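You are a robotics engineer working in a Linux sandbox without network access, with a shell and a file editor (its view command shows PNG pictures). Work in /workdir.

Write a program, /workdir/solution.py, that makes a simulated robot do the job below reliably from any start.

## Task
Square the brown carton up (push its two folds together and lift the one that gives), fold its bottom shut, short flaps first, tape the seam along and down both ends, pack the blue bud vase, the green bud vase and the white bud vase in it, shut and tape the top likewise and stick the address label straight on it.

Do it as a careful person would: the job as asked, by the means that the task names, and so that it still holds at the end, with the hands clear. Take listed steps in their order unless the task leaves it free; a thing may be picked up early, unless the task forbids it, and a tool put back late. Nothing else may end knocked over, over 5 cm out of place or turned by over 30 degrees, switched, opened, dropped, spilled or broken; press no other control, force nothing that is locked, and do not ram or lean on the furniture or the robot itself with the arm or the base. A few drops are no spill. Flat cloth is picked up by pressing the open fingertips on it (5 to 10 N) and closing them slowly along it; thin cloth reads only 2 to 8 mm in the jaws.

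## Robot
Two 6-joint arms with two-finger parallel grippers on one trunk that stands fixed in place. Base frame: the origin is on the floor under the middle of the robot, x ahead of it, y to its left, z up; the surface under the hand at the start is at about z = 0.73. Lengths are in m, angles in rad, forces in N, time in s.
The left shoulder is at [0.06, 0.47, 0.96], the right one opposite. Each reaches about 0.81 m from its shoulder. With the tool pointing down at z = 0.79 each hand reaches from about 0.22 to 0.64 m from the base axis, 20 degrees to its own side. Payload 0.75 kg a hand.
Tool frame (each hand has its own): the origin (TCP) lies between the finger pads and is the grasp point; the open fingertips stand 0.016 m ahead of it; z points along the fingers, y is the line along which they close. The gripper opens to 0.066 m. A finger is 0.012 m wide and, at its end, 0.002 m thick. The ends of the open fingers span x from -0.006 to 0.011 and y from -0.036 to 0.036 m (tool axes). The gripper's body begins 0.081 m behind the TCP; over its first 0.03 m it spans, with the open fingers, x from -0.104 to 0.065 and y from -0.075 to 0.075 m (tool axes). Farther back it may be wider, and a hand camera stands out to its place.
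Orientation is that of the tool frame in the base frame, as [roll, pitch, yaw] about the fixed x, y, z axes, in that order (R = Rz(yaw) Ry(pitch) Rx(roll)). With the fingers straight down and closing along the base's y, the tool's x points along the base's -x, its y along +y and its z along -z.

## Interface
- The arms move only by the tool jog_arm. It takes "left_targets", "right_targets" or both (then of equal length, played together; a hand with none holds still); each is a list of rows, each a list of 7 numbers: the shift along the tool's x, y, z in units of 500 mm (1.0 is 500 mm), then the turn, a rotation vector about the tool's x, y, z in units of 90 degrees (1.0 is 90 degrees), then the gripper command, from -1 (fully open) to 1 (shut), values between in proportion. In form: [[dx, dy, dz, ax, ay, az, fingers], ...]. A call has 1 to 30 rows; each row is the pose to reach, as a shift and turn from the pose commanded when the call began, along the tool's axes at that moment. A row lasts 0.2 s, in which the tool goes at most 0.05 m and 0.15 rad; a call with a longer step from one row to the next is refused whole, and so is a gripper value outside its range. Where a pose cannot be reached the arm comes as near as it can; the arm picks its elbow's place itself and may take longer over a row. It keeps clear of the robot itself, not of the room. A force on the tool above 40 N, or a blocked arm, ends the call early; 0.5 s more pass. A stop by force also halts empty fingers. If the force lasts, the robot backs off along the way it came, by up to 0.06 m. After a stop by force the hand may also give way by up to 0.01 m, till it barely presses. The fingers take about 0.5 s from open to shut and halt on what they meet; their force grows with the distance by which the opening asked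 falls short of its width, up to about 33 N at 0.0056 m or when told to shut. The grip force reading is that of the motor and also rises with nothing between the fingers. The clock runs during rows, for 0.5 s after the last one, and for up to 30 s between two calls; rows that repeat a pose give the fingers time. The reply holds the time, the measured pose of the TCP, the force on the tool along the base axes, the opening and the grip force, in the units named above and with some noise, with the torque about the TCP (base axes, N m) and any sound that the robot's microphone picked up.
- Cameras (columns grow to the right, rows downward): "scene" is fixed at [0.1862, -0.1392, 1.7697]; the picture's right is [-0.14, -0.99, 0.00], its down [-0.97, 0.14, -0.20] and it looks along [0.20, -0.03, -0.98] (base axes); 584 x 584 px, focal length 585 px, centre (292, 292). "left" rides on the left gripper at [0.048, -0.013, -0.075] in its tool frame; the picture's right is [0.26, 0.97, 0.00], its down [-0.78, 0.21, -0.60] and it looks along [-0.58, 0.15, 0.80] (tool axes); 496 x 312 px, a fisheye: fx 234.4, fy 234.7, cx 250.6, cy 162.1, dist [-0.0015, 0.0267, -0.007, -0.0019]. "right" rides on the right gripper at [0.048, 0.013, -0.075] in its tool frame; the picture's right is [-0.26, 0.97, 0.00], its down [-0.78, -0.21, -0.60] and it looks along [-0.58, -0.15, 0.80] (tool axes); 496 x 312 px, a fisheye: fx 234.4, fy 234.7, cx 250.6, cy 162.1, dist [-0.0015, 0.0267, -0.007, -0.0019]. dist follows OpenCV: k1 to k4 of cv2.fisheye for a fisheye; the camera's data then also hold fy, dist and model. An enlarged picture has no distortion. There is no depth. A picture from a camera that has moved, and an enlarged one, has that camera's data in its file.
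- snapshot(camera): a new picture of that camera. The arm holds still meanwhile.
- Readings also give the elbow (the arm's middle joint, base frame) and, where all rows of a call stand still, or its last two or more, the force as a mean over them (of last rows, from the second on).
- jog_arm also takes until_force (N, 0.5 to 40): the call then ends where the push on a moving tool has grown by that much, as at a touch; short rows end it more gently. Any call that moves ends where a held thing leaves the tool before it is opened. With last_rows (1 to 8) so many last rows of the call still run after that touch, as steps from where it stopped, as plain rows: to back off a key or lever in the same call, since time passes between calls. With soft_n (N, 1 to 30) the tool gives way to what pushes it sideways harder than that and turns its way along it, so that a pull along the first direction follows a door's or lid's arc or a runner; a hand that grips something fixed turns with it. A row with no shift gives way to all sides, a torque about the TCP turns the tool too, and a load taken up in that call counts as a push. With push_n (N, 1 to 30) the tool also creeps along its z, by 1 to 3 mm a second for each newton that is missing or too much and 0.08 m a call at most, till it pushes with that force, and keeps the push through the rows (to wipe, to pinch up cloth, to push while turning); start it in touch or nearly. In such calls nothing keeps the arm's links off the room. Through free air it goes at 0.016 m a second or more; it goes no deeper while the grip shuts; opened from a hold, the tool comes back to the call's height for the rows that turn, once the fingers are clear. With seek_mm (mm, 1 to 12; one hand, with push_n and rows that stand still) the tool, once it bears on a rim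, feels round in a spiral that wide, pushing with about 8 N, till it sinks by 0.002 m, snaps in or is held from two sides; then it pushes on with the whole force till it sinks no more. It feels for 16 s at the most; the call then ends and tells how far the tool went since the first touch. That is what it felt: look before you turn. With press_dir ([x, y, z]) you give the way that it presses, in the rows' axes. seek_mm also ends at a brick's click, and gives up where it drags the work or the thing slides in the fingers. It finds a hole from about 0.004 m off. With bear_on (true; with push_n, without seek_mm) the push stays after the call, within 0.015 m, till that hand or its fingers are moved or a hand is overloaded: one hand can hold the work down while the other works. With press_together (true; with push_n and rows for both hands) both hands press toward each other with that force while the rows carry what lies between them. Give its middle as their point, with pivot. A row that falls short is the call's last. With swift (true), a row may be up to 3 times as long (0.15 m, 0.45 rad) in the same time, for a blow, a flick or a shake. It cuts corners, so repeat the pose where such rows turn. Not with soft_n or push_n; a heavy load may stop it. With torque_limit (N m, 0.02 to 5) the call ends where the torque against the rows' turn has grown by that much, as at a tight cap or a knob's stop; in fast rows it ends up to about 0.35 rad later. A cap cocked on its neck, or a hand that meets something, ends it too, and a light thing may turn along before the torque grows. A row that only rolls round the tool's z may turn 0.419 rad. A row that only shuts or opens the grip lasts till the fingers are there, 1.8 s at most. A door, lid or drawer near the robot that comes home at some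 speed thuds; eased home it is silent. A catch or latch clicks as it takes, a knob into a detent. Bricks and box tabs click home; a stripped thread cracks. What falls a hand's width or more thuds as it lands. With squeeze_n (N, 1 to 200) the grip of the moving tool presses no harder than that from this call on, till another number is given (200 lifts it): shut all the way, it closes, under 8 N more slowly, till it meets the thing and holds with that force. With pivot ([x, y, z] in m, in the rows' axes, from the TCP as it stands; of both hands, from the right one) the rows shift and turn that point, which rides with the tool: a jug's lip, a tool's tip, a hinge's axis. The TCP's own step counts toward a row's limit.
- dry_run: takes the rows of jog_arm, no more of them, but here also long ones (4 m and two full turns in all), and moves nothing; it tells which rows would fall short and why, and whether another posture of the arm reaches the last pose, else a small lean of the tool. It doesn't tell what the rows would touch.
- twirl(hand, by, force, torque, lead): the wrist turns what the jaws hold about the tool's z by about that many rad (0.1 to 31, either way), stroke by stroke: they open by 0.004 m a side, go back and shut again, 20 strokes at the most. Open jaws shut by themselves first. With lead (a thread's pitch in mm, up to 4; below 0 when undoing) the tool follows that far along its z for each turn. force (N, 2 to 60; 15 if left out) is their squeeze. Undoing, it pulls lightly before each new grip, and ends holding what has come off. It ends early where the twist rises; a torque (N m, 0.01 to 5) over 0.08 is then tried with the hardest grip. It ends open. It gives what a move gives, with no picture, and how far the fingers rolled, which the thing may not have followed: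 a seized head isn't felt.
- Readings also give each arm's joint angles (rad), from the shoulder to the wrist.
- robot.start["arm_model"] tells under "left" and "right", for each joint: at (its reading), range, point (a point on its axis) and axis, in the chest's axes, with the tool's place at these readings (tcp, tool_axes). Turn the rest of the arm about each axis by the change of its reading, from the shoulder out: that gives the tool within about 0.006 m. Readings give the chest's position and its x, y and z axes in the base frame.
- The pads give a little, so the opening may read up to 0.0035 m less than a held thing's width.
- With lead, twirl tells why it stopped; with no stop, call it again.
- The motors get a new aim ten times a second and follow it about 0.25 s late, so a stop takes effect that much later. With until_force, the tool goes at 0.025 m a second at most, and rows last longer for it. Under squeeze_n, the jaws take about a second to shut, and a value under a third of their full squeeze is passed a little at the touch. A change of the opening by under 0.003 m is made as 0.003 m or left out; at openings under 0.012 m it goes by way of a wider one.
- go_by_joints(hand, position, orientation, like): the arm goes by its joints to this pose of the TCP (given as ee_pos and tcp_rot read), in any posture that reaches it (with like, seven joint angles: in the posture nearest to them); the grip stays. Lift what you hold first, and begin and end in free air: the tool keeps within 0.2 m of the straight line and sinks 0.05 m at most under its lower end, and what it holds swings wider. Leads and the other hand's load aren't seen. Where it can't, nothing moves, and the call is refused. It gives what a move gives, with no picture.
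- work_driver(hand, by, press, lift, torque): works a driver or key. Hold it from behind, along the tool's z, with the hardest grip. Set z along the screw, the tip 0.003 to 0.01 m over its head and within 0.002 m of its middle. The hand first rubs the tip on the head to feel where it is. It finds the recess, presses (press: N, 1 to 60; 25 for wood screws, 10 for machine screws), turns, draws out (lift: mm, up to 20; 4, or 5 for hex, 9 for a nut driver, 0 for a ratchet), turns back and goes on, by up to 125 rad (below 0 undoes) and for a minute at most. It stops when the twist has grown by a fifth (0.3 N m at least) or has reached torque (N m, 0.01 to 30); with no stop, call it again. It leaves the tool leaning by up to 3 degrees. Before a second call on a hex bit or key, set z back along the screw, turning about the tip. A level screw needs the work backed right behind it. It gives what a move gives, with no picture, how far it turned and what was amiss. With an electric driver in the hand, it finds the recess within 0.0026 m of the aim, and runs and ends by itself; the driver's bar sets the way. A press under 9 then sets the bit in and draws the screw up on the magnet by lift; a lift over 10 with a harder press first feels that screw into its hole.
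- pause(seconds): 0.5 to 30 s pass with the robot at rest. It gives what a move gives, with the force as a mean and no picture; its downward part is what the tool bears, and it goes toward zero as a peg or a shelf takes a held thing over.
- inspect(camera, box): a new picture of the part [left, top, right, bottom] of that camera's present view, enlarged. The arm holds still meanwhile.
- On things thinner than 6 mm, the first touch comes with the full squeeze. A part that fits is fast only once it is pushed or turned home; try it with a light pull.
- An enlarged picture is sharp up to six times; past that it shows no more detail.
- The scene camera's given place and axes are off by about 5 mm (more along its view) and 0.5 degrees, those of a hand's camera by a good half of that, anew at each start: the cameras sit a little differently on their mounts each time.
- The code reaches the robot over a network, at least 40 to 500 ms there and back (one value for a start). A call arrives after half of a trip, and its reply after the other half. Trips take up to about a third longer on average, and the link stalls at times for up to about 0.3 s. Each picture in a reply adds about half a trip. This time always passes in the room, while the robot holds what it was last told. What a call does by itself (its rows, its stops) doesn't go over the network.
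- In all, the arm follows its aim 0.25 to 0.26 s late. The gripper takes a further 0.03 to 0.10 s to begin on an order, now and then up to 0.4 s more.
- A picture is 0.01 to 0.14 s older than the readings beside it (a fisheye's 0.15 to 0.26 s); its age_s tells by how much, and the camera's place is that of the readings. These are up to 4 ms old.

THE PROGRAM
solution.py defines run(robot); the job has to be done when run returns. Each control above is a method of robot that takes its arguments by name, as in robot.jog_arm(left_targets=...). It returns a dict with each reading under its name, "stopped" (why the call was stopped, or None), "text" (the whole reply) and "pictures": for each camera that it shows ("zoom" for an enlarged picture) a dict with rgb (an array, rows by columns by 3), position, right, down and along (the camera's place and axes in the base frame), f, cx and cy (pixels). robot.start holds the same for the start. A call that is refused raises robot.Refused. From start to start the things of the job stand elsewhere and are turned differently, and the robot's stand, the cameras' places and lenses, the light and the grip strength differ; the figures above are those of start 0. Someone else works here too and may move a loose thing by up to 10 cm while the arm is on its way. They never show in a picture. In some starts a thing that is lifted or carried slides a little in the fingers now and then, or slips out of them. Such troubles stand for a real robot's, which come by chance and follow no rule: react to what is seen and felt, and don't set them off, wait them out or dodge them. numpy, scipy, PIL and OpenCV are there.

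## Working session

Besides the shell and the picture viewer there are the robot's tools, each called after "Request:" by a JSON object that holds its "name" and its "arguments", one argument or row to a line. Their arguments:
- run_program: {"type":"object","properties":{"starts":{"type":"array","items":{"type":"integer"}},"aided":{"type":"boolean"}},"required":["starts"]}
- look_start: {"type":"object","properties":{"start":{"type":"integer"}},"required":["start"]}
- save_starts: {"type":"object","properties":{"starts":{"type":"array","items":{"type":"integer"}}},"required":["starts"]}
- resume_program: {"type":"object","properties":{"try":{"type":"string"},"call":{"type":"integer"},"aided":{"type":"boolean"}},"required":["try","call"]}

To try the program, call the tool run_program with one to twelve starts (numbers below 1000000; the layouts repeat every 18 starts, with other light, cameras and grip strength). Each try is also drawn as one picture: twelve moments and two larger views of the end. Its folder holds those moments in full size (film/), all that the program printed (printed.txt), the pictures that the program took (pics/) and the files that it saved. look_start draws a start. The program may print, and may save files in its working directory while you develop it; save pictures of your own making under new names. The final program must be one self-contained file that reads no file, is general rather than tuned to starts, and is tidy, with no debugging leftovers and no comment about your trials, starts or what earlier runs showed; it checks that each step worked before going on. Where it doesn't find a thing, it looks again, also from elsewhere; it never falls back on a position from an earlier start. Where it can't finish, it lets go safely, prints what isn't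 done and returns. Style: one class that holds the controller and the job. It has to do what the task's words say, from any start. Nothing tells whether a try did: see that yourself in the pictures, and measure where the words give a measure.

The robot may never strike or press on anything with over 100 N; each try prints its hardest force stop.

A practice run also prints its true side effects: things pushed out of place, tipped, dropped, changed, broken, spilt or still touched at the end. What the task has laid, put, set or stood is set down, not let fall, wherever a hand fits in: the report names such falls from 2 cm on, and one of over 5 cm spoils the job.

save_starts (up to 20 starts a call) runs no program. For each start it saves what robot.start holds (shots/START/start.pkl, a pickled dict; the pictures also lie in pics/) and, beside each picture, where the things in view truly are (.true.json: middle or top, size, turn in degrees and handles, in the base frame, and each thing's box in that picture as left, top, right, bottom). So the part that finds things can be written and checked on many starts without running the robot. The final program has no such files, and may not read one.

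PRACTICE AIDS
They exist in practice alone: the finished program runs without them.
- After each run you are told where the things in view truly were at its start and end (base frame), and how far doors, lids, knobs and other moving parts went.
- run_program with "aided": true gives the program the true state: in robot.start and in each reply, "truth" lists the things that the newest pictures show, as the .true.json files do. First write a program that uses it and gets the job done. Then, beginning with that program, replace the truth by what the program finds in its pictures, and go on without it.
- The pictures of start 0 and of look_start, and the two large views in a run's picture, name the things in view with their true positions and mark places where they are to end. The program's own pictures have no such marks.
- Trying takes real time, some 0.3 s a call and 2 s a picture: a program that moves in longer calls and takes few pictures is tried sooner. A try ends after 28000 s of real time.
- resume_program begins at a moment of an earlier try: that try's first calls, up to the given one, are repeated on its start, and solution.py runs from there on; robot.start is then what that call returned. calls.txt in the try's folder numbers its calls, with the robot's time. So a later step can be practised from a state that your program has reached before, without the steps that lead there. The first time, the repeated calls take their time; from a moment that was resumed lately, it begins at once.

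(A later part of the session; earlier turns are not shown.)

```bash
cd /workdir/src; cat 6_control.py; cat dev.py; cat x/wlib.py; cat x/w15.py
```

```text
# ---------------------------------------------------------------- controller and job

class Trouble(Exception):
    """A step did not go as planned."""


# What an arm was last told: the joint readings aimed at, the way each joint last ran, the push and the pose sent for it.
Order = namedtuple('Order', 'aim sense push sent')
COLOURS = ('blue', 'green', 'white')
# The angles that the short and the long flaps may have: open, sprung back or shut.
FLAP_STATES = ((0, 0), (55, 0), (86, 0), (88, 55), (90, 90))
BOARD_SLIDE = 0.041
NO_PUSH = np.zeros(3)
# What a hand holds: its name, mass, centre of weight and outer points, and the hand's pose in that thing's frame.
Load = namedtuple('Load', 'name mass centre points grasp')
NO_LOAD = Load(None, 0.0, np.zeros(3), np.zeros((0, 3)), np.eye(4))


class Packer:
    def __init__(self, robot):
        self.robot = robot
        self.q, self.opening, self.heard = {}, {}, []
        self.read(robot.start)
        self.errors = np.zeros(len(ERROR_SPREAD))
        self.order = {side: Order(q, np.zeros(6), NO_PUSH, forward(side, q)) for side, q in self.q.items()}
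        self.leads = {side: np.zeros((2, 6)) for side in SIDES}
        self.grip = {side: WIDE for side in SIDES}
        self.load = {side: NO_LOAD for side in SIDES}
        self.whites = {camera: [] for camera in ERRORS}
        self.scene = None
        self.blocks = {'robot': BODY, 'easel': [EASEL], 'unknown': [(pose([0.42, -0.2, TABLE]), np.array([0.2, 0.6, 0.1]))]}
        self.sightings, self.places, self.vases = [], [], {}
        self.tube = self.box = self.board = self.board_home = self.label = self.gun = self.edge = self.site = None
        self.watched = self.peeling = self.gun_home = self.fallen = None
        self.lifted = self.upright = self.stands = self.retrying = False

    # ------------------------------------------------------------ moving

    def read(self, reply):
        for side in SIDES:
            self.q[side] = np.delete(np.array(reply[side + '_joint angles'], float), 2)
            self.opening[side] = reply[side + '_opening']
        self.heard += re.findall(r'heard:.*', reply['text'])
        return reply

    def offsets(self, side):
        return self.errors[ERRORS[side]][:6]

    def at(self, side):
        return forward(side, self.q[side] + self.offsets(side))

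    def goal(self, side):
        return forward(side, self.order[side].aim + self.offsets(side))

    def next_order(self, side, last, aim, push):
        """The order that brings the soft joints to an aim, against their friction, the weights and a push."""
        sense = np.clip(last.sense + (aim - last.aim) / 0.002, -1, 1)
        sag, bend = (give(side, aim, force, self.load[side][1:3]) for force in (NO_PUSH, push))
        friction = sense * (JOINT_FRICTION + LOAD_FRICTION * np.abs(sag))
        lead = (self.leads[side][0] * (1 - sense) + self.leads[side][1] * (1 + sense)) / 2
        return Order(aim, sense, push, forward(side, np.clip(aim + bend + friction + lead, JOINT_LOW + 0.01, JOINT_HIGH - 0.01)))

    def learn(self, side, run):
        """Corrects the leads of the joints that have just run through free air."""
        miss = np.clip(self.order[side].aim - self.q[side], -0.008, 0.008)
        self.leads[side] += 0.6 * miss * np.array([run < -0.005, run > 0.005])

    def send_by_joints(self, side, order):
        reply = self.read(self.robot.go_by_joints(
            hand=side, position=order.sent[:3, 3].tolist(), like=np.insert(order.aim, 2, 0).tolist(),
            orientation=Rotation.from_matrix(order.sent[:3, :3]).as_euler('xyz').tolist()))
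        self.order[side] = order
        return reply

    def resume(self):
        """After a stop the robot has dropped its commands, so both arms take up their orders again."""
        for side in SIDES:
            self.send_by_joints(side, self.order[side])

    def check_loads(self, reply):
        for side, load in self.load.items():
            if f'({side} hand): the held thing left' in reply['text'] or load.mass and self.opening[side] < 0.008:
                self.load[side], self.fallen = NO_LOAD, apply(self.at(side), load.centre)
                self.order[side] = self.next_order(side, self.order[side], self.q[side], NO_PUSH)
                self.resume()
                raise Trouble(f'the {side} hand has lost its hold')

    def play(self, orders, grips=(), **options):
        """Plays equally long lists of orders as rows, and goes on once after a stop."""
        done, stops, count = 0, 0, len(next(iter(orders.values())))
        before = dict(self.grip)
        self.grip.update(grips)
        openings = {side: np.linspace(before[side], self.grip[side], count + 1)[1:] for side in orders}
        while done < count:
            rows = {}
            for side in orders:
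                steps = [inverse(self.order[side].sent) @ order.sent for order in orders[side][done:done + 30]]
                rows[side + '_targets'] = [[*(D[:3, 3] / 0.5).tolist(), *(rotation_vector(D[:3, :3]) / (90 * DEG)).tolist(),
                                            1 - 2 * float(opening) / WIDE] for D, opening in zip(steps, openings[side][done:])]
            reply = self.read(self.robot.jog_arm(**rows, **options))
            short = re.search(r'out of reach.*?row (\d+)', reply['text'])
            row = short or re.search(r'in row (\d+)', reply['text'])
            played = max(int(row.group(1)) - 3 if row else 0, 0) if short or reply['stopped'] else 30
            done = min(done + played, count)
            if played:
                self.order.update({side: orders[side][done - 1] for side in orders})
            self.check_loads(reply)
            if short or reply['stopped']:
                stops += 1
                self.resume()
            if short:
                self.blocks['robot'] = [(T, half + 0.006) for T, half in self.blocks['robot']]
                raise Trouble('an arm fell short of a pose')
            if stops > 1:
                raise Trouble('an arm was stopped: ' + str(reply['stopped']))

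    def glide(self, step=0.03, grips=(), free=False, **paths):
        """Moves the hands in step along straight lines through poses, each alone or paired with a force to push with."""
        paths = {side: path if isinstance(path, list) else [path] for side, path in paths.items()}
        poses, pushes = {side: [self.goal(side)] for side in paths}, {side: [self.order[side].push] for side in paths}
        for k in range(max(map(len, paths.values()))):
            ends = {side: split(path[min(k, len(path) - 1)]) for side, path in paths.items()}
            count = 1 + int(max(max(*np.divide(apart(poses[side][-1], T), (step, 0.1)), norm(push - pushes[side][-1]) / 5)
                                for side, (T, push) in ends.items()))
            for side, (T, push) in ends.items():
                poses[side] += between(poses[side][-1], T, count)
                pushes[side] += list(np.linspace(pushes[side][-1], push, count + 1)[1:])
        orders = {}
        for side in paths:
            qs = follow(side, self.order[side].aim + self.offsets(side), [within_reach(side, T) for T in poses[side][1:]])
            if qs is None or np.any(qs - self.offsets(side) < JOINT_LOW - 0.1) or np.any(qs - self.offsets(side) > JOINT_HIGH + 0.1):
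                raise Trouble(f'the {side} arm cannot reach a pose')
            orders[side] = [self.order[side]]
            for q, push in zip(qs, pushes[side][1:]):
                orders[side].append(self.next_order(side, orders[side][-1], q - self.offsets(side), push))
        self.play(self.in_short_rows(orders), grips)
        for side in paths if free else ():
            self.learn(side, orders[side][-1].aim - orders[side][max(-4, -len(orders[side]))].aim)

    @staticmethod
    def in_short_rows(orders):
        """The orders after the first, with more between them wherever a row would be too long."""
        rows = {side: [] for side in orders}
        for k in range(1, len(next(iter(orders.values())))):
            steps = [(*apart(way[k - 1].sent, way[k].sent), np.abs(way[k].aim - way[k - 1].aim).max()) for way in orders.values()]
            count = 1 + int(np.divide(steps, (0.048, 0.145, 0.16)).max())
            for side, way in orders.items():
                rows[side] += [way[k]._replace(sent=T) for T in between(way[k - 1].sent, way[k].sent, count)]
        return rows

    def settle(self, step=0.03, grips=(), **paths):
        """Glides through free air and learns from where the joints come to rest."""
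        self.glide(step, grips, True, **paths)

    def fingers(self, side, opening, squeeze=200):
        self.grip[side] = opening
        self.play({side: [self.order[side]] * 2}, squeeze_n=squeeze)

    def hold(self, side, name, mass, centre, points, grasp):
        """Notes that a hand holds a thing, whose centre of weight and outer points are given in its own frame."""
        self.load[side] = Load(name, mass, apply(inverse(grasp), centre), apply(inverse(grasp), points), grasp)
        self.blocks.pop(name, None)

    def let_go(self, side, opening):
        self.load[side] = NO_LOAD
        self.glide(**{side: self.goal(side)})
        self.fingers(side, opening)

    def wait(self, seconds):
        self.read(self.robot.pause(seconds=seconds))

    def obstacles(self, without=()):
        return [block for name, blocks in self.blocks.items() if name not in without for block in blocks]

    def clearances(self, side, qs):
        """Distance of an arm from each obstacle and from the other arm (rows), for postures (columns)."""
        points = np.vstack([hand_points(side, self.grip[side]), self.load[side].points])
        both = [qs if each == side else self.order[each].aim[None] + self.offsets(each) for each in SIDES]
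        return np.vstack([room(side, qs, self.obstacles() + [TABLE_BLOCK], points), arm_gap(*both) + 0.01])

    def route(self, side, start, end):
        """Postures to pass on the way to the end, so that the arm comes no nearer to anything than it must."""
        needed = np.minimum(self.clearances(side, np.array([start, end])).min(axis=1), 0.025)

        def slack(stations):
            qs = np.vstack([np.linspace(a, b, 3 + int(np.abs(b - a).max() / 0.06)) for a, b in zip([start] + stations, stations)])
            return (self.clearances(side, qs).min(axis=1) - needed).min()

        def lifted(q, angle):
            return [np.maximum(q - angle * np.eye(6)[1], JOINT_LOW + 0.1)] if angle else []

        lifts = sorted(itertools.product((0, 0.15, 0.35, 0.6), repeat=2), key=sum)
        best = (-np.inf, None)
        for middle, (first, last) in itertools.product(([], [PARK[side]]), lifts):
            stations = lifted(start, first) + middle + lifted(end, last) + [end]
            best = max(best, (slack(stations), stations), key=lambda pair: pair[0])
            if best[0] > -0.002:
                break
        if best[0] < -0.015:
            raise Trouble(f'the {side} arm finds no free way')
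        return best[1]

    def trace(self, side, q):
        """Glides gently to a posture along the way that the joints take."""
        start = self.order[side].aim + self.offsets(side)
        self.settle(0.04, **{side: list(forward(side, np.linspace(start, q, 2 + int(np.abs(q - start).max() / 0.09))[1:]))})

    def swing(self, side, q, halvings=3):
        """Goes straight by the joints to a posture, in shorter stretches where it is far or the robot refuses."""
        last, reply = self.order[side], None
        if np.abs(q - last.aim).max() < 2.6:
            with suppress(self.robot.Refused):
                reply = self.send_by_joints(side, self.next_order(side, last, q - self.offsets(side), NO_PUSH))
                self.check_loads(reply)
        if reply is None and halvings:
            for stop in ((last.aim + self.offsets(side) + q) / 2, q):
                self.swing(side, stop, halvings - 1)
        elif reply is None:
            self.trace(side, q)
        elif reply['stopped']:
            self.order[side] = last
            self.resume()
            raise Trouble(f'the {side} arm was stopped on its way')
        else:
            self.learn(side, self.order[side].aim - last.aim)

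    def ferry(self, side, q):
        """Carries a load to a posture. Rows are gentler, but only the joints' way leads through a straight wrist."""
        bends = self.order[side].aim[4], q[4]
        if np.prod(bends) > 0 and np.abs(bends).min() > 0.1:
            self.trace(side, q)
        if np.abs(self.q[side] + self.offsets(side) - q).max() > 0.15:
            self.swing(side, q)

    def travel(self, side, q, opening=None):
        if opening is not None and opening != self.grip[side]:
            self.fingers(side, opening)
        for station in self.route(side, self.order[side].aim + self.offsets(side), q):
            (self.ferry if self.load[side].mass else self.swing)(side, station)

    def reach(self, side, poses, opening=None):
        """Travels to the first of some poses, in the posture that suits all of them."""
        qs = easiest(side, [within_reach(side, T) for T in filled(poses)])
        if qs is None or ease(qs) < -0.12:
            raise Trouble(f'the {side} arm cannot reach the work')
        self.travel(side, qs[0], opening)

    def park(self, *sides):
        for side in sides or SIDES:
            self.travel(side, PARK[side] + self.offsets(side))

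    # ------------------------------------------------------------ looking

    def developed(self, picture, camera):
        """A picture as a view, with its camera as it was given."""
        view = dict(picture, camera=camera, q=self.q.get(camera))
        view.update({name: np.array(picture[name], float) for name in ('position', 'right', 'down', 'along')})
        whites = self.whites[camera]
        white = table_colour(view) if len(whites) < (1 if camera == 'scene' else 5) else None
        whites += [] if white is None else [white]
        view['maps'] = tint_maps(view['rgb'], np.median(whites, axis=0) if whites else np.ones(3))
        return view

    def snapshot(self, camera):
        if camera != 'scene':
            self.wait(0.5)
        return self.developed(self.robot.snapshot(camera=camera)['pictures'][camera], camera)

    def zoom(self, centre, half):
        """The scene camera's enlarged view of so much round a point."""
        size = np.array(self.scene['rgb'].shape[1::-1])
        span = min(half * self.scene['f'] / norm(centre - self.scene['position']), size.min() / 2)
        middle = np.clip(project(self.scene, np.asarray(centre)), span, size - span)
        box = [int(v) for v in (*(middle - span), *(middle + span))]
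        return self.developed(self.robot.inspect(camera='scene', box=box)['pictures']['zoom'], 'scene')

    def true(self, *views):
        return [corrected(view, self.errors) for view in views]

    def tour(self, side, target, distance, count, pitches=(40, 55, 70, 85), facing=Z, cone=66):
        """Yields a hand's views of a point, from the nearest good posture on through postures far from each other."""
        qs = viewpoints(side, np.asarray(target), distance, pitches)
        if len(qs):
            sights = unit(apply(forward(side, qs), MOUNT[side][None])[:, 0] - target)
            qs = qs[(self.clearances(side, qs).min(axis=0) > 0.035) & (sights @ facing > np.cos(cone * DEG))]
        weights = np.array([2, 2, 2, 1, 1.5, 0.6])
        gaps = norm((qs - self.q[side]) * weights) if len(qs) else []
        for k in range(min(count, len(qs))):
            q = qs[np.argmax(gaps) if k else np.argmin(gaps)]
            gaps = np.minimum(gaps if k else np.inf, norm((qs - q) * weights))
            self.travel(side, q, None if self.load[side].name else WIDE)
            yield self.snapshot(side)



# ================================================================ development only
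import pickle, time, traceback, builtins
LOG = open('log.txt', 'w', buffering=1)
def print(*a, loud=False):
    builtins.print(*a, file=LOG)
    if loud or globals().get('LOUD'): builtins.print(*a)
np.set_printoptions(precision=3, suppress=True, linewidth=200)


def true_box(things):
    A, B = [], []
    side = {'left': (-0.10175, 0, 0.0445), 'right': (0.10175, 0, 0.0445), 'front': (0, 0.06675, 0.048), 'back': (0, -0.06675, 0.048)}
    for t in things:
        w = t['name'].split()
        if w[:2] != ['brown', 'carton'] or w[-1] == 'inside': continue
        x, y, h = side['front' if len(w) == 2 else w[2]]
        if w[-1] == 'flap': A.append([x, y, h if w[3] == 'top' else -h]); B.append(t['pivot'])
        else: A.append([x, y, 0]); B.append(t['centre'])
    if len(A) < 3: return None
    A, B = np.array(A), np.array(B); R = Rotation.align_vectors(B - B.mean(0), A - A.mean(0))[0].as_matrix()
    return pose(B.mean(0) - R @ A.mean(0), R)


def true_gun(things, guess):
    g = [t for t in things if t['name'] == 'red tape gun']
    if not g: return None
    g = g[0]
    def T(v): return pose(guess[:3, 3] + v[:3], Rotation.from_rotvec(v[3:]).as_matrix() @ guess[:3, :3])
    def f(v):
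        G = T(v); x = G[:3, 0]
        r = [G[:3] @ [-0.1415, 0.051, 0, 1] - g['centre'], G[:3] @ [-0.2345, 0.0335, 0, 1] - g['handles'][0], [0.1 * (np.arccos(G[2, 2]) - g['tilt'] * DEG)], 0.002 * v[3:], [0.1 * (x[1] * np.cos(g['yaw'] * DEG) - x[0] * np.sin(g['yaw'] * DEG))]]
        r.append([0.5 * (np.abs(G[2, :3]) @ [0.307, 0.125, 0.058] - g['foot_top_z'][1] + g['foot_top_z'][0])])
        return np.concatenate(r)
    return T(min((least_squares(f, np.r_[0, 0, 0, guess[:3, 1] * a]) for a in (0.01, 0.3, -0.3)), key=lambda r: r.cost).x)


class Spy:
    """Passes calls on to the robot and keeps the last reply, the truth and the time."""
    def __init__(self, robot):
        self.inner, self.start, self.Refused = robot, robot.start, robot.Refused
        self.things, self.known, self.time, self.calls, self.last = [], {}, 0, 0, robot.start
    def __getattr__(self, name):
        def call(**k):
            try: r = getattr(self.inner, name)(**k)
            except self.Refused as e:
                print('   refused', name, str(e)[:120]); raise
            self.calls += 1; self.time = r.get('time', self.time)
            if 'left_ee_pos' in r: self.last = r
            if r.get('truth'):
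                self.things = r['truth']
                for t in r['truth']: self.known[t['name']] = t
            extra = [l[:150] for l in r['text'].split('\n') if l and ('reach' in l or not l.startswith(('left', 'right', 'time', 'chest', 'stops so far', 'heard: rip')))]
            if extra and name in ('jog_arm', 'go_by_joints'): print('   >>', self.calls, extra)
            return r
        return call


class Dev(Packer):
    def __init__(self, robot, state=None):
        self.shots = []; self.tag = ''; self.log = []
        super().__init__(Spy(robot))
        if state:
            d = pickle.load(open('/workdir/runs/' + state + '.pkl', 'rb')); self.robot.calls = d.pop('calls'); self.robot.known = d.pop('known')
            d['order'] = {s: Order(*o) for s, o in d['order'].items()}
            d['load'] = {s: Load(*o) for s, o in d['load'].items()}
            self.__dict__.update(d); self.stands = d.get('stands', self.box is not None)
            if self.leads['left'][1, 1] > 0.011: self.leads = {side: np.zeros((2, 6)) for side in SIDES}
            if 'STOOD' in globals(): self.__dict__.update(STOOD)
    def developed(self, picture, camera):
        v = super().developed(picture, camera)
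        with open('shots.stream', 'ab') as f: pickle.dump(dict({k: x for k, x in v.items() if k != 'maps'}, call=self.robot.calls, truth=self.robot.things, tag=self.tag, errors=self.errors.copy(), white=np.median(self.whites[camera], axis=0) if self.whites[camera] else np.ones(3), qs=dict(self.q)), f)
        return v
    def play(self, orders, *a, **k):
        super().play(orders, *a, **k); self.jot(orders, 'jog')
    def send_by_joints(self, side, order):
        r = super().send_by_joints(side, order); self.jot([side], 'joints'); return r
    def jot(self, sides, how):
        r = self.robot.last
        self.log += [(s, how, self.q[s].copy(), tuple(self.order[s]), np.r_[r[s + '_force'], r[s + '_wrist_torque']], self.tag, self.load[s].mass) for s in sides]
    def mark(self, name):
        self.wait(0.5)
        d = {k: v for k, v in self.__dict__.items() if k not in ('robot', 'shots', 'sightings', 'log') and not callable(v)}
        d['order'] = {s: tuple(o) for s, o in self.order.items()}; d['load'] = {s: tuple(o) for s, o in self.load.items()}; d['calls'] = self.robot.calls; d['known'] = self.robot.known
        d['sightings'] = [({k: x for k, x in v.items() if k not in ('maps', 'rgb')}, k, e) for v, k, e in self.sightings]
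        pickle.dump(d, open(name + '.pkl', 'wb')); print('MARK', name, 'call', self.robot.calls, 't', self.robot.time)
    def note(self, *what): print('  ', *what)
    def attempt(self, name, step):
        self.tag = name; self.count = getattr(self, 'count', -1) + 1; self.mark('m%d' % self.count); print('STEP', self.count, name)
        try: return super().attempt(name, step)
        finally:
            self.see('after'); self.vrep()
            if self.box is not None and 'label' in name: self.lab('label')
    def recover(self):
        print('TROUBLE', self.count, 'call', self.robot.calls, traceback.format_exc().strip().split('\n')[-1][-90:], loud=True); print(traceback.format_exc()[-900:]); self.rep(); self.see('trouble', half=0.4)
        print('  things', [(t['name'], t['centre'], t.get('tilt')) for t in self.robot.things if 'carton' not in t['name']])
        try: return super().recover()
        except Exception: print('IN RECOVER', traceback.format_exc()[-500:]); raise
    def save(self):
        pickle.dump(dict(shots=self.shots, errors=self.errors, known=self.robot.known, log=self.log), open('shots.pkl', 'wb'))
    def flaps(self):
        return ' '.join(''.join(w[0] for w in t['name'].split()[2:]) + '=%.1f' % t['now'] for t in sorted(self.robot.things, key=lambda t: t['name']) if 'now' in t)
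    def grasp_from_truth(self):
        G0 = self.at('right') @ inverse(self.grasp); G = true_gun(self.robot.things, G0); B = true_box(self.robot.things)
        if G is None or B is None: return print('   gun unseen')
        G = shifted(G, standing(self.box, self.upright)[:3, 3] - B[:3, 3]) if not hasattr(self, 'gauge') else shifted(G, self.gauge)
        D = inverse(G0) @ G
        print('    gun slip', np.round(rotation_vector(D[:3, :3]) / DEG, 1), np.round(D[:3, 3] * 1000), 'roller', apply(inverse(standing(self.box, self.upright)), G[:3, 3]) - LONG_H * Z, self.opening['right'], len(self.heard), self.heard[-1:])
        return G
    def lab(self, tag):
        self.zoom(standing(self.box, True)[:3, 3] + 0.05 * Z, 0.12); B = true_box(self.robot.things)
        for t in self.robot.things:
            if t['name'] == 'address label' and B is not None:
                B = B @ pose(0 * Z, spin(2, np.pi * (B[:3, 0] @ toward(self.box[2]) < 0)))
                print('   ', tag, np.round(1000 * (apply(inverse(B), t['centre']) - (LONG_H + CARD / 2) * Z), 1), 'yaw %.1f' % ((t['yaw'] - bearing(B[:3, 0]) / DEG) % 180 - 90), t['tilt'], t['foot_top_z'], 'box', B[:2, 3], round(bearing(B[:3, 0]) / DEG, 1))
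    def vrep(self):
        B = true_box(self.robot.things)
        if B is not None and self.box is not None:
            if B[2, 2] < 0: return
            B = B @ pose(0 * Z, spin(2, np.pi * (B[:3, 0] @ toward(self.box[2]) < 0)))
            print('    vases', *[(np.round(1000 * (apply(inverse(B), t['centre']) + (LONG_H - CARD / 2 - 0.035) * Z)).astype(int).tolist(), t['tilt']) for t in self.robot.things if t['name'] == 'bud vase'])
    def legs(self, views, frame, side):
        for view in views:
            v = self.true(view)[0]; d = np.arange(0.004, 0.06, 0.002); spots = grid([-SIGN[side] * (HALF_L + CARD)], [0], LONG_H - d)
            middle, *sides = (np.log(colours_at(v, apply(frame, spots + y * Y))) for y in (0.012, -0.04, 0.04))
            print('    leg', side, ''.join('#' if c > 0.1 else '.' for c in np.minimum(*(norm(middle - s) for s in sides))), '(4mm + 2mm each)')
            yield view
    def rep(self, tag=''):
        r = self.robot.last
        print(' ', tag, *[f"{s[0]} {tip_of(self.at(s))} e{np.round((self.at(s) - self.goal(s))[:3, 3] * 1000).astype(int)} F{np.round(r[s + '_force']).astype(int)}" for s in SIDES])
    def see(self, tag='', at=(0.39, -0.2, 0.82), half=0.22):
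        self.tag = tag; self.zoom(np.array(at), half); B = true_box(self.robot.things)
        print(f' [{self.robot.time:.0f}] {tag}:', self.flaps(), '' if B is None else f'box {B[:3, 3]} yaw {bearing(B[:3, 0]) / DEG:.1f} z {B[:3, 2].round(2)}')
        return B


def run(robot):
    job = Dev(robot, globals().get('STATE'))
    t0 = time.time()
    try: experiment(job)
    except Exception: print(traceback.format_exc()[-600:], loud=True)
    finally: job.save(); print('end', job.robot.time, 'calls', job.robot.calls, 'real %.0f' % (time.time() - t0), 'step', getattr(job, 'count', None), 'MB', __import__('resource').getrusage(0).ru_maxrss // 1024, loud=True)

def probe(J,tag):
    J.zoom(standing(J.box,J.upright)[:3,3]+0.08*Z,0.3)
    B=true_box(J.robot.things); F=standing(J.box,J.upright)
    G0=J.at('right')@inverse(J.grasp); G=true_gun(J.robot.things,G0)
    Bs=B@pose(0*Z,spin(0,np.pi*(B[2,2]<0))); Bs=Bs@pose(0*Z,spin(2,np.pi*(Bs[:3,0]@F[:3,0]<0)))
    D=inverse(F)@Bs; r=J.robot.last
    print(' ',tag,'box',np.round(D[:3,3]*1000,1),np.round(rotation_vector(D[:3,:3])/DEG,1),'roller',np.round((apply(inverse(Bs),G[:3,3])-LONG_H*Z)*1000,1),'slip',np.round(rotation_vector((inverse(G0)@G)[:3,:3])/DEG,1),'op %.4f %.0f'%(J.opening['right'],r['right_grasp_force']),
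      'L',np.round(apply(inverse(F),tip_of(J.at('left')))*1000)[:2],J.heard)
def probe(J,tag):
    J.zoom(standing(J.box,J.upright)[:3,3]+0.08*Z,0.3)
    B=true_box(J.robot.things); F=standing(J.box,J.upright)
    G0=J.at('right')@inverse(J.grasp); G=true_gun(J.robot.things,G0)
    Bs=B@pose(0*Z,spin(0,np.pi*(B[2,2]<0))); Bs=Bs@pose(0*Z,spin(2,np.pi*(Bs[:3,0]@F[:3,0]<0)))
    D=inverse(F)@Bs; r=J.robot.last
    print(' ',tag,'box',np.round(D[:3,3]*1000,1),np.round(rotation_vector(D[:3,:3])/DEG,1),'roller',np.round((apply(inverse(Bs),G[:3,3])-LONG_H*Z)*1000,1),'slip',np.round(rotation_vector((inverse(G0)@G)[:3,:3])/DEG,1),'op %.4f %.0f'%(J.opening['right'],r['right_grasp_force']),
      'L',np.round(apply(inverse(F),tip_of(J.at('left')))*1000)[:2],J.heard)
STATE='130_start4044/in'
def experiment(J):
    J.tag='dabs'
    mg=J.measure_grasp
    def m(): mg(); probe(J,'after')
    J.measure_grasp=m
    J.end_tape()
    frame=standing(J.box,J.upright)
    J.glide(left=carry(frame, [holding_aside(-0.028), holding_aside(-0.03, 0.02), holding_aside(-0.15, 0.08)]))
    J.glide(right=carry(frame, [gun_at(0.12, 0.06, 70, 0.03) @ J.grasp]))
    J.park(); J.end_is_taped('left')
```

```bash
cd /workdir/src; grep -n "LEG_\|ROLLER\|TAPE_WAY\|def gun_at\|def holding_aside\|def holding_down" -A0 [0-9]_*.py | head -40; sed -n '/^def holding_down/,/^def clamping/p' 5_moves.py; cat t49.py t50.py t48.py
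```

```text
5_moves.py:241:def holding_down(opening, roll, force, gap=0.0):
--
5_moves.py:246:def holding_aside(y, gap=0.0, down=0, along=0):
--
5_moves.py:274:ROLLER_OUT, ROLLER_UP = HALF_L + CARD + 0.012, CARD / 2 + 0.012
--
5_moves.py:276:LEG_STARTS, LEG_TOPS = (-0.039, -0.038, -0.037, -0.033, -0.028, -0.024), (-0.012, -0.012, -0.015, -0.009, -0.012)
5_moves.py:277:LEG_MIDDLES, LEG_ENDS = (-0.03, -0.032, -0.028, -0.03), (-0.042, -0.04, -0.042, -0.04)
--
5_moves.py:280:def gun_at(x, height, degrees, y=0.0):
--
5_moves.py:286:TAPE_WAY = [gun_at(-0.135, 0.05, 100, 0.06), gun_at(-0.14, LEG_ENDS[0], 122), gun_at(-0.1, 0.014, 85), gun_at(-0.04, 0.014, 85),
5_moves.py:287:            gun_at(0.02, 0.014, 83), gun_at(0.06, 0.014, 70), gun_at(0.1, 0.014, 55), gun_at(0.14, LEG_ENDS[0], 28)]
--
8_stages.py:289:            clear = (end * (ROLLER_OUT + 0.024), height, degrees)
--
8_stages.py:291:            pressed = (end * (ROLLER_OUT - min(0.004 + 0.003 * k, 0.014)), height, degrees, -end * 4.5, 0)
--
8_stages.py:302:        clear = -ROLLER_OUT - 0.024
--
8_stages.py:306:            if not self.dab(-1, 120, np.add(LEG_STARTS, higher)):
--
8_stages.py:308:            if 'snap' not in self.dab(-1, 124, LEG_TOPS):
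--
8_stages.py:312:        self.run_gun(0.008, (clear + 0.008, ROLLER_UP + 0.013, 110), (-0.09, ROLLER_UP + 0.011, 88), (-0.09, ROLLER_UP + 0.003, 85))
--
8_stages.py:320:                height = np.clip(roller[2, 3] - LONG_H + 0.0005, ROLLER_UP - 0.009, ROLLER_UP + 0.009)
--
8_stages.py:330:        self.dab(1, 23, LEG_TOPS)
8_stages.py:331:        self.dab(1, 25, LEG_MIDDLES)
8_stages.py:332:        self.dab(1, 28, LEG_ENDS)
--
8_stages.py:363:        self.reach('right', [frame @ T @ self.grasp for T in TAPE_WAY])
--
8_stages.py:366:        height = self.roll_tape(ROLLER_UP - 0.001, [(-0.09, 85), (-0.05, 85), (-0.01, 85)])
--
8_stages.py:374:        self.run_gun(0.006, (0.096, height, 55, 2, 3), (0.1, height + 0.008, 50), (ROLLER_OUT + 0.02, height + 0.004, 40))
def holding_down(opening, roll, force, gap=0.0):
    """The left hand with one fingertip on the shut back flap; opened and rolled level, the other is on the front flap."""
    return tip_at([0.02, -0.017, LONG_H + CARD / 2 + gap], tool(135 * DEG, 40, roll), 0.007, opening / 2), -Z * force


def holding_aside(y, gap=0.0, down=0, along=0):
    """The left hand with both fingertips on the back flap, lying low so that the tape gun can pass."""
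    return tip_at([0.03, y, LONG_H + CARD / 2 + gap], tool(120 * DEG, 30), 0.007), along * X - down * Z


def clamping(side, y, z, gap=0.0, force=0):
from t_util import *
import os,re
out=[]
for d in sorted(sum((glob.glob('/workdir/runs/%s_start*'%r) for r in sys.argv[1:]),[])):
    run=os.path.basename(d)
    if not os.path.exists(d+'/shots.pkl'): continue
    V,D=light(run)
    for m,up in(('m6',False),('m13',True)):
        if not os.path.exists(d+'/%s.pkl'%m): continue
        s=state(run+'/'+m); F=standing(s['box'],up)
        for v in V:
            if s['calls']-24<v['call']<s['calls'] and v['camera']!='scene':
                p=apply(inverse(F),v['position']); e=-SIGN[v['camera']]
                if 0.11<e*p[0] and norm(p)<0.4:
                    out.append(dict(run=run,up=up,view={k:x for k,x in v.items() if k not in('truth',)},F=F,e=e,p=p))
pickle.dump(out,open('legs.pkl','wb')); print(len(out))
from t_util import *
L=pickle.load(open('legs.pkl','rb')); ims=[]
for k,l in enumerate(L):
    P=grid([l['e']*(HALF_L+CARD)],np.arange(-0.08,0.08,0.001),LONG_H-np.arange(-0.015,0.105,0.001))
    c=np.nan_to_num(colours_at(l['view'],apply(l['F'],P))-4).reshape(160,120,3).transpose(1,0,2)[:,:,::-1]
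    im=np.ascontiguousarray(np.clip(c,0,255).astype(np.uint8)); s=unit(l['p']-[l['e']*0.1035,0,0.03])
    cv2.putText(im,'%d %s%s%s %d'%(k,l['run'][-2:],'T' if l['up'] else 'B',l['view']['camera'][0],np.arccos(abs(s[0]))/DEG),(2,115),0,0.4,(0,255,0),1); cv2.line(im,(0,15),(8,15),(255,0,255)); ims.append(im)
tile(ims,10,160)
import sys,re,glob
import numpy as np
def nums(l): return [float(x) for x in re.findall(r'-?\d+\.?\d*(?:e-?\d+)?',l)]
for d in sorted(sum((glob.glob('/workdir/runs/%s_start*'%r) for r in sys.argv[1:]),[])):
    out=None; k=0
    for l in open(d+'/log.txt',errors='ignore'):
        if l.startswith('STEP'): step=int(l.split()[1])
        if l.startswith('   handle'): out='%s %s g%.0f'%(d[-4:],'B' if step==5 else 'T',nums(l)[1]); k=0; pend=False
        if out and re.match(r'   gun \[ *0.14 ',l):
            k+=1; n=nums(l)
            if k%2==1: z0=n[5]
            else: out+=' %d/%d%s'%(round(-n[1]*1000),round(-z0*1000),'R'*l.count('rip') or '-'); pend=True
        elif out and l.startswith('   slip') and pend: out+='(%.0f)'%nums(l)[5]; pend=False
        if out and l.startswith('    leg left'): s=l.split()[2]; out+=' L%d'%(2+2*len(s.split('..')[0]))
        if out and (l.startswith('    leg right') or l.startswith('TROUBLE')): print(out); out=None
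```

```bash
cd /workdir/src; python3 t50.py; python3 t48.py 101 104 118 123 129; cat 3_vision.py | sed -n 1,110p
```

```text
# ---------------------------------------------------------------- pictures

def project(view, points):
    d = points - view['position']
    x, y, z = d @ view['right'], d @ view['down'], d @ view['along']
    if view.get('model') == 'fisheye':
        r = np.hypot(x, y) + 1e-12
        angle = np.arctan2(r, z)
        scale = angle * np.polyval([*view['dist'][::-1], 1], np.minimum(angle, 1.3) ** 2) / r
    else:
        scale = 1 / np.maximum(z, 1e-3)
    return np.stack([view['cx'] + view['f'] * x * scale, view['cy'] + view.get('fy', view['f']) * y * scale], axis=-1)


def moved(view, T):
    """The view with its camera carried along by the motion T."""
    axes = {name: T[:3, :3] @ view[name] for name in ('right', 'down', 'along')}
    return dict(view, position=apply(T, view['position']), **axes)


def sample(image, pixels):
    """Values of a one-channel image at these pixels; NaN outside it."""
    flat = np.asarray(pixels, np.float32).reshape(-1, 2) - 0.5
    padded = np.resize(flat, (len(flat) // 1000 + 1, 1000, 2))
    values = cv2.remap(image, padded, None, cv2.INTER_LINEAR, borderMode=cv2.BORDER_CONSTANT, borderValue=np.nan)
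    return values.ravel()[:len(flat)].reshape(np.shape(pixels)[:-1])


def colours_at(view, points):
    pixels = project(view, points)
    return np.stack([sample(view['rgb'][..., k].astype(np.float32), pixels) for k in range(3)], axis=1) + 4


def table_colour(view):
    """The colour that the bare table has in a camera, scaled to a mean of one; None where it shows too little of it."""
    colours = colours_at(view, grid(np.linspace(0.3, 0.6, 30), np.linspace(-0.7, 0.15, 70), [TABLE]))
    colours = colours[np.isfinite(colours[:, 0]) & (colours.max(axis=1) < 255) & (colours.min(axis=1) > 60)]
    if len(colours) < 100:
        return None
    colours = colours[colours[:, 2] > 0.85 * np.percentile(colours[:, 2], 95)]
    return np.median(colours / colours.mean(axis=1, keepdims=True), axis=0)


def tint_maps(rgb, white):
    """For each colour of the job, how much of it each pixel has, from 0 to 1; NaN on the dark grey robot."""
    image = (cv2.GaussianBlur(rgb.astype(np.float32), (0, 0), 0.7) + 4) / white.astype(np.float32)
    r, g, b = np.log(image).transpose(2, 0, 1)
    light = image.mean(axis=2) / np.percentile(image.mean(axis=2), 92)
    grey = (light < 0.45) & (r - b < 0.13) & (np.abs(g - r) < 0.25) & (b - g < 0.35)
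    robot = cv2.dilate(cv2.morphologyEx(grey.astype(np.uint8), cv2.MORPH_OPEN, np.ones((3, 3))), np.ones((5, 5))) > 0
    maps = {'brown': (r - b) / 0.34, 'wood': (r - b) / 0.17, 'red': (r - g - 0.45) / 0.45, 'tape': (r - b - 0.5) / 0.35,
            'blue': (b - r - 0.15) / 0.5, 'green': np.minimum(g - r - 0.08, g - b + 0.15) / 0.25}
    maps = {name: np.where(robot & (name in ('brown', 'wood')), np.nan, np.clip(value, 0, 1)).astype(np.float32)
            for name, value in maps.items()}
    maps['wood'] -= np.clip((r - b - 0.24) / 0.08, 0, 1)
    plain = np.clip(1 - (np.abs(r - b + 0.1) - 0.12) / 0.22, 0, 1) * np.clip((0.25 - g + r) / 0.15, 0, 1)
    maps['white'] = (plain * np.clip((light - 0.25) / 0.2, 0, 1)).astype(np.float32)
    maps['navy'] = (np.clip((b - r - 0.1) / 0.12, 0, 1) * np.clip((0.6 - light) / 0.2, 0, 1)).astype(np.float32)
    maps['paper'] = (plain * np.clip((light - 0.15) / 0.7, 0, 1)).astype(np.float32)
    return maps


def rim(view, solid):
    """Indices of a convex solid's corners along its outline in a view."""
    rays = solid - view['position']
    axis = unit(rays.mean(axis=0))
    across = unit(np.cross(axis, view['down']))
    plane = rays @ np.array([across, np.cross(axis, across)]).T / np.maximum(rays @ axis, 1e-3)[:, None]
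    return cv2.convexHull((1000 * plane).astype(np.float32), returnPoints=False).ravel()


def outline(view, solids, spacing):
    """Spots on the joint outline of solids: weights on their corners, pixels and outward normals."""
    corners, first = np.vstack(solids), 0
    cover = np.zeros((2 * view['rgb'].shape[0], 2 * view['rgb'].shape[1]), np.uint8)
    weights, pixels, normals = [], [], []
    for solid in solids:
        ring = rim(view, solid) + first
        ends, first = np.roll(ring, -1), first + len(solid)
        lengths = norm(corners[ends] - corners[ring])
        counts = np.ceil(lengths / spacing).astype(int)
        edge = np.repeat(np.arange(len(ring)), counts)
        part = np.concatenate([(np.arange(n) + 0.5) / n for n in counts])
        spots = np.zeros((len(edge), len(corners)))
        spots[np.arange(len(edge)), ring[edge]], spots[np.arange(len(edge)), ends[edge]] = 1 - part, part
        at = project(view, spots @ corners)
        tangent = unit(project(view, spots @ corners + 0.01 * (corners[ends] - corners[ring])[edge]) - at)
        normal = tangent[:, ::-1] * [1, -1]
        normal *= np.sign(np.sum((at - at.mean(axis=0)) * normal))
        hull = cv2.convexHull(np.clip(2 * np.vstack([at, project(view, corners[ring])]), -4e3, 4e3).astype(np.int32))
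        cv2.fillConvexPoly(cover, hull, 1)
        long = lengths[edge] > min(0.005, lengths.max() / 2)
        weights, pixels, normals = weights + [spots[long]], pixels + [at[long]], normals + [normal[long]]
    weights, pixels, normals = np.vstack(weights), np.vstack(pixels), np.vstack(normals)
    cover = cover.astype(np.float32)
    bare = (sample(cover, 2 * (pixels + 1.5 * normals)) < 0.5) & (sample(cover, 2 * (pixels + 4 * normals)) < 0.5)
    return weights[bare], pixels[bare], normals[bare]


def find_edges(view, tint, solids, reach, spacing=0.008):
    """Where the tint really ends, within reach (m) of each outline spot; also the share of spots in view that found it."""
    weights, pixels, normals = outline(view, solids, spacing)
    span = np.clip(reach * view['f'] / norm(np.vstack(solids).mean(axis=0) - view['position']), 2, 40)
    steps = np.arange(-span, span + 0.1, 0.25)
    line = pixels[:, None] + steps[None, :, None] * normals[:, None]
    image, side = view['maps'][tint], 1.5 * normals[:, None]
    drop = sample(image, line - side) - sample(image, line + side)
    seen = np.isfinite(drop[:, len(steps) // 2])
    drop = np.nan_to_num(drop)
    best = (drop * (1 - 0.4 * np.abs(steps) / span)).argmax(axis=1)Traceback (most recent call last):
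  File "/workdir/src/t48.py", line 8, in <module>
    if l.startswith('   handle'): out='%s %s g%.0f'%(d[-4:],'B' if step==5 else 'T',nums(l)[1]); k=0; pend=False
                                                                                    ~~~~~~~^^^
IndexError: list index out of range
```

View /workdir/view/a.png

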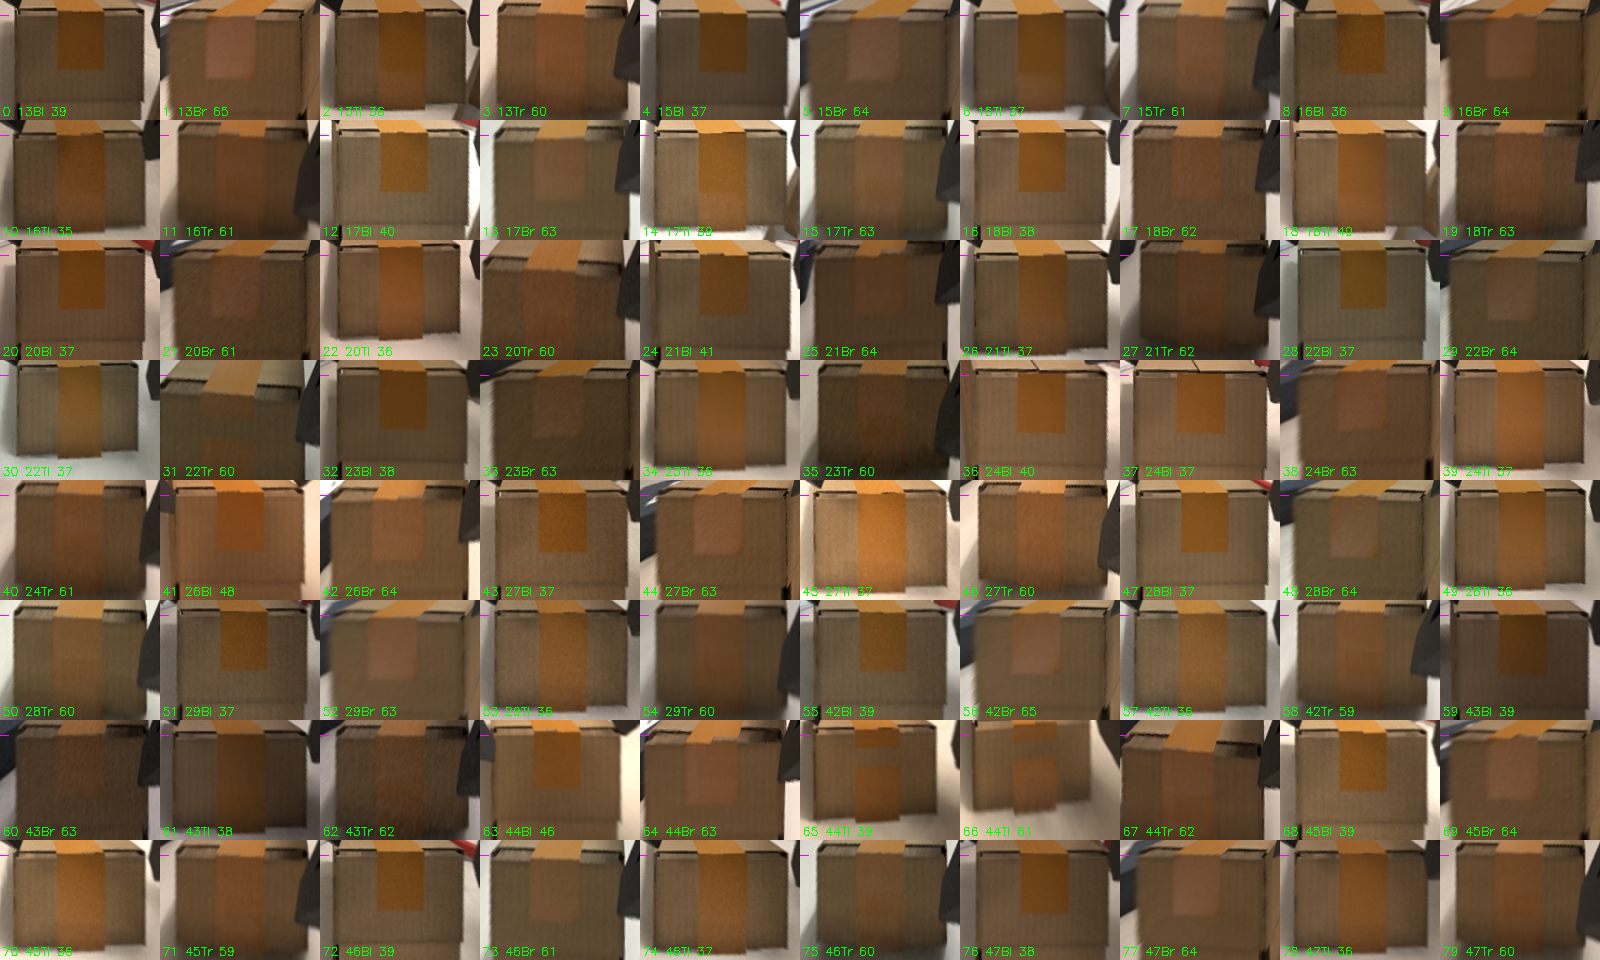

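```bash
cd /workdir/src; python3 t48.py 118 123 129; cd ..; awk '/STEP 12/,/STEP 13/' runs/129_start4044/log.txt | sed -n '/  in /,$p' | cut -c1-190
```

```text
4012 B g25 12/11R(2) 30/30-(2) 27/24-(2) 24/19-(2) 30/29-(1) 27/25-(0) 24/23-(0) 42/42-(-0) 40/38R(-0) L50
4013 B g33 12/10R(1) 30/29R(1) 42/40R(0) L54
4013 T g33 12/10R(1) 30/26R(1) 42/39R(1) L58
4014 B g27 12/9R(2) 30/27R(1) 42/39R(1) L58
4015 B g33 12/12R(0) 30/26R(0) 42/38R(1) L58
4015 T g33 12/12R(1) 30/26R(1) 42/39R(1) L58
4016 B g32 12/9R(0) 30/27R(0) 42/38R(1) L58
4016 T g33 12/9R(1) 30/30R(1) 42/39R(1) L58
4017 B g33 12/6R(1) 30/26R(1) 42/38R(1) L58
4017 T g33 12/9R(1) 30/24R(1) 42/38R(1) L58
4018 B g33 12/10R(1) 30/25R(0) 42/38R(0) L58
4018 T g33 12/10R(1) 30/27R(1) 42/40R(1) L58
4019 B g33 12/9R(1) 30/31R(1) 42/42R(1) L58
4020 B g33 12/8R(2) 30/28R(1) 42/37R(1) L54
4020 T g33 12/9R(3) 30/22-(1) 27/22-(0) 24/19-(0) 30/28-(0) 27/24-(1) 24/25-(1) 42/42R(-0) L58
4021 B g33 12/9R(1) 30/27R(0) 42/38R(1) L58
4021 T g33 12/10R(1) 30/27R(1) 42/41R(1) L58
4022 B g33 12/6R(1) 30/23R(1) 42/35R(0) L54
4022 T g33 12/8R(4) 30/26-(2) 27/23-(2) 24/23-(1) 30/26-(1) 27/26-(0) 24/21-(0) 42/38R(0) L58
4023 B g26 12/10R(2) 30/26R(1) 42/38R(1) L54
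4023 T g25 12/10R(3) 30/28R(2) 42/39R(1) L58
4024 B g32 12/7R(2) 30/24R(2) 42/39R(0)
4024 T g33 12/8R(2) 30/27R(2) 42/40-(1) 40/39R(0) L58
4026 B g33 12/9R(1) 30/24R(1) 42/38R(1) L58
4027 B g29 12/8R(1) 30/24R(1) 42/39R(0) L58
4027 T g29 12/9R(3) 30/26R(3) 42/39R(3) L58
4028 B g32 12/8R(1) 30/27R(1) 42/40R(0) L58
4028 T g33 12/9R(1) 30/26R(0) 42/39R(1) L58
4029 B g33 12/8R(1) 30/24R(1) 42/39R(0) L58
4029 T g33 12/8R(1) 30/29R(1) 42/42R(1) L58
4042 B g31 12/11R(1) 30/27R(1) 42/40R(0) L58
4042 T g31 12/9R(1) 30/28R(1) 42/39R(1) L58
4043 B g33 12/10R(1) 30/28R(1) 42/37R(1) L58
4043 T g33 12/10R(2) 30/27R(2) 42/40R(1) L58
4044 B g24 12/9R(4) 30/25-(2) 32/28-(1) 28/23-(1) 30/25-(1) 42/38-(0) 40/37R(-0) L58
4044 T g24 12/8R(3) 30/27-(3) 32/27-(3) 28/23-(2) 30/28-(1) 42/39-(1) 40/37-(-0) 42/39-(-0) 40/36-(1) L12 L58
4045 B g33 12/8-(4) 12/9R(0) 30/28R(0) 42/42R(0) L58
4045 T g33 12/9R(1) 30/26R(1) 42/40R(1) L58
4046 B g33 12/9R(1) 30/26R(1) 42/40-(5) 40/38R(1) L58
4046 T g33 12/9R(1) 30/27R(2) 42/38R(1) L58
4047 B g33 12/10R(1) 30/27R(1) 42/39R(0) L58
4047 T g33 12/8R(1) 30/26R(1) 42/40R(1) L58
  in l [ 0.371 -0.183  0.835] e[-3 -3  2] F[ 0 -2 20] r [ 0.198 -0.042  0.988] e[1 1 2] F[  3 -10  -4]
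   gun [ 0.14  -0.012 23.   ] [ 0.137  0.    -0.008] []
   gun [ 0.14  -0.012 23.   ] [ 0.136 -0.001 -0.007] ['heard: rip']
   slip [-0.083 -0.798 -1.065] [-0.366 -0.929  2.595] 0.972972972972973
   gun [ 0.14 -0.03 25.  ] [ 0.136  0.    -0.027] []
   gun [ 0.14 -0.03 25.  ] [ 0.135  0.001 -0.024] []
   slip [ 0.394  0.218 -1.33 ] [-0.084  0.438  3.197] 0.9354838709677419
   gun [ 0.14  -0.032 25.   ] [ 0.138  0.001 -0.027] []
   gun [ 0.14  -0.032 25.   ] [ 0.135  0.002 -0.026] []
   slip [-0.763 -0.026 -0.948] [-0.378 -1.286  3.402] 0.7857142857142857
   gun [ 0.14  -0.028 25.   ] [ 0.138  0.001 -0.023] []
   gun [ 0.14  -0.028 25.   ] [ 0.136 -0.001 -0.023] []
   slip [-0.58   0.623 -2.251] [0.213 0.539 2.454] 0.9166666666666666
   gun [ 0.14 -0.03 25.  ] [ 0.136 -0.    -0.028] []
   gun [ 0.14 -0.03 25.  ] [ 0.137  0.    -0.026] []
   slip [ 0.21  -0.212 -0.723] [-0.28  -0.732  1.054] 1.0
   gun [ 0.14  -0.042 28.   ] [ 0.137 -0.    -0.039] []
   gun [ 0.14  -0.042 28.   ] [ 0.135  0.002 -0.038] []
   slip [ 0.217  0.3   -0.893] [0.175 0.415 0.623] 1.0
   gun [ 0.14 -0.04 28.  ] [ 0.137  0.    -0.037] []
   gun [ 0.14 -0.04 28.  ] [ 0.134  0.001 -0.037] []
   slip [ 0.059 -0.099 -0.209] [-0.057 -0.395 -0.195] 1.0
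   gun [ 0.14  -0.042 28.   ] [ 0.137  0.    -0.039] []
   gun [ 0.14  -0.042 28.   ] [ 0.135 -0.001 -0.036] []
   slip [-0.416 -0.223 -0.26 ] [-0.15  -0.465 -0.249] 1.0
   gun [ 0.14 -0.04 28.  ] [ 0.137 -0.    -0.036] []
   gun [ 0.14 -0.04 28.  ] [ 0.137  0.002 -0.038] []
   slip [-0.438  0.035 -0.256] [-0.091  0.224  1.045] 1.0
   >> 1025 ['heard: snap']
   gun [ 0.19   0.036 45.   ] [ 0.19  -0.001  0.039] ['heard: snap']
  ended l [ 0.369 -0.183  0.834] e[-4 -2  1] F[-1 -1 20] r [ 0.172 -0.016  1.014] e[-1  0  2] F[  1  -1 -12]
   slip [ 1.597 -0.459  2.453] [-0.144  1.409 -2.666] 0.9583333333333334
  laid l [ 0.451 -0.084  0.919] e[1 2 6] F[ 7 -6 -3] r [ 0.35  -0.675  0.738] e[ 5 -4  7] F[-8  8 22]
   >> 1037 ['stopped in row 1 (right hand): the force on the tool passed its limit at 49 N (the readings are from after the stop); the commanded pose is now the me']
    leg left #####........############### (4mm + 2mm each)
    leg left ############################ (4mm + 2mm each)
    leg right ##########..###.#######.###. (4mm + 2mm each)
 [1567] after:  
MARK m13 call 1061 t 1568.5
STEP 13 sticking the label on
```

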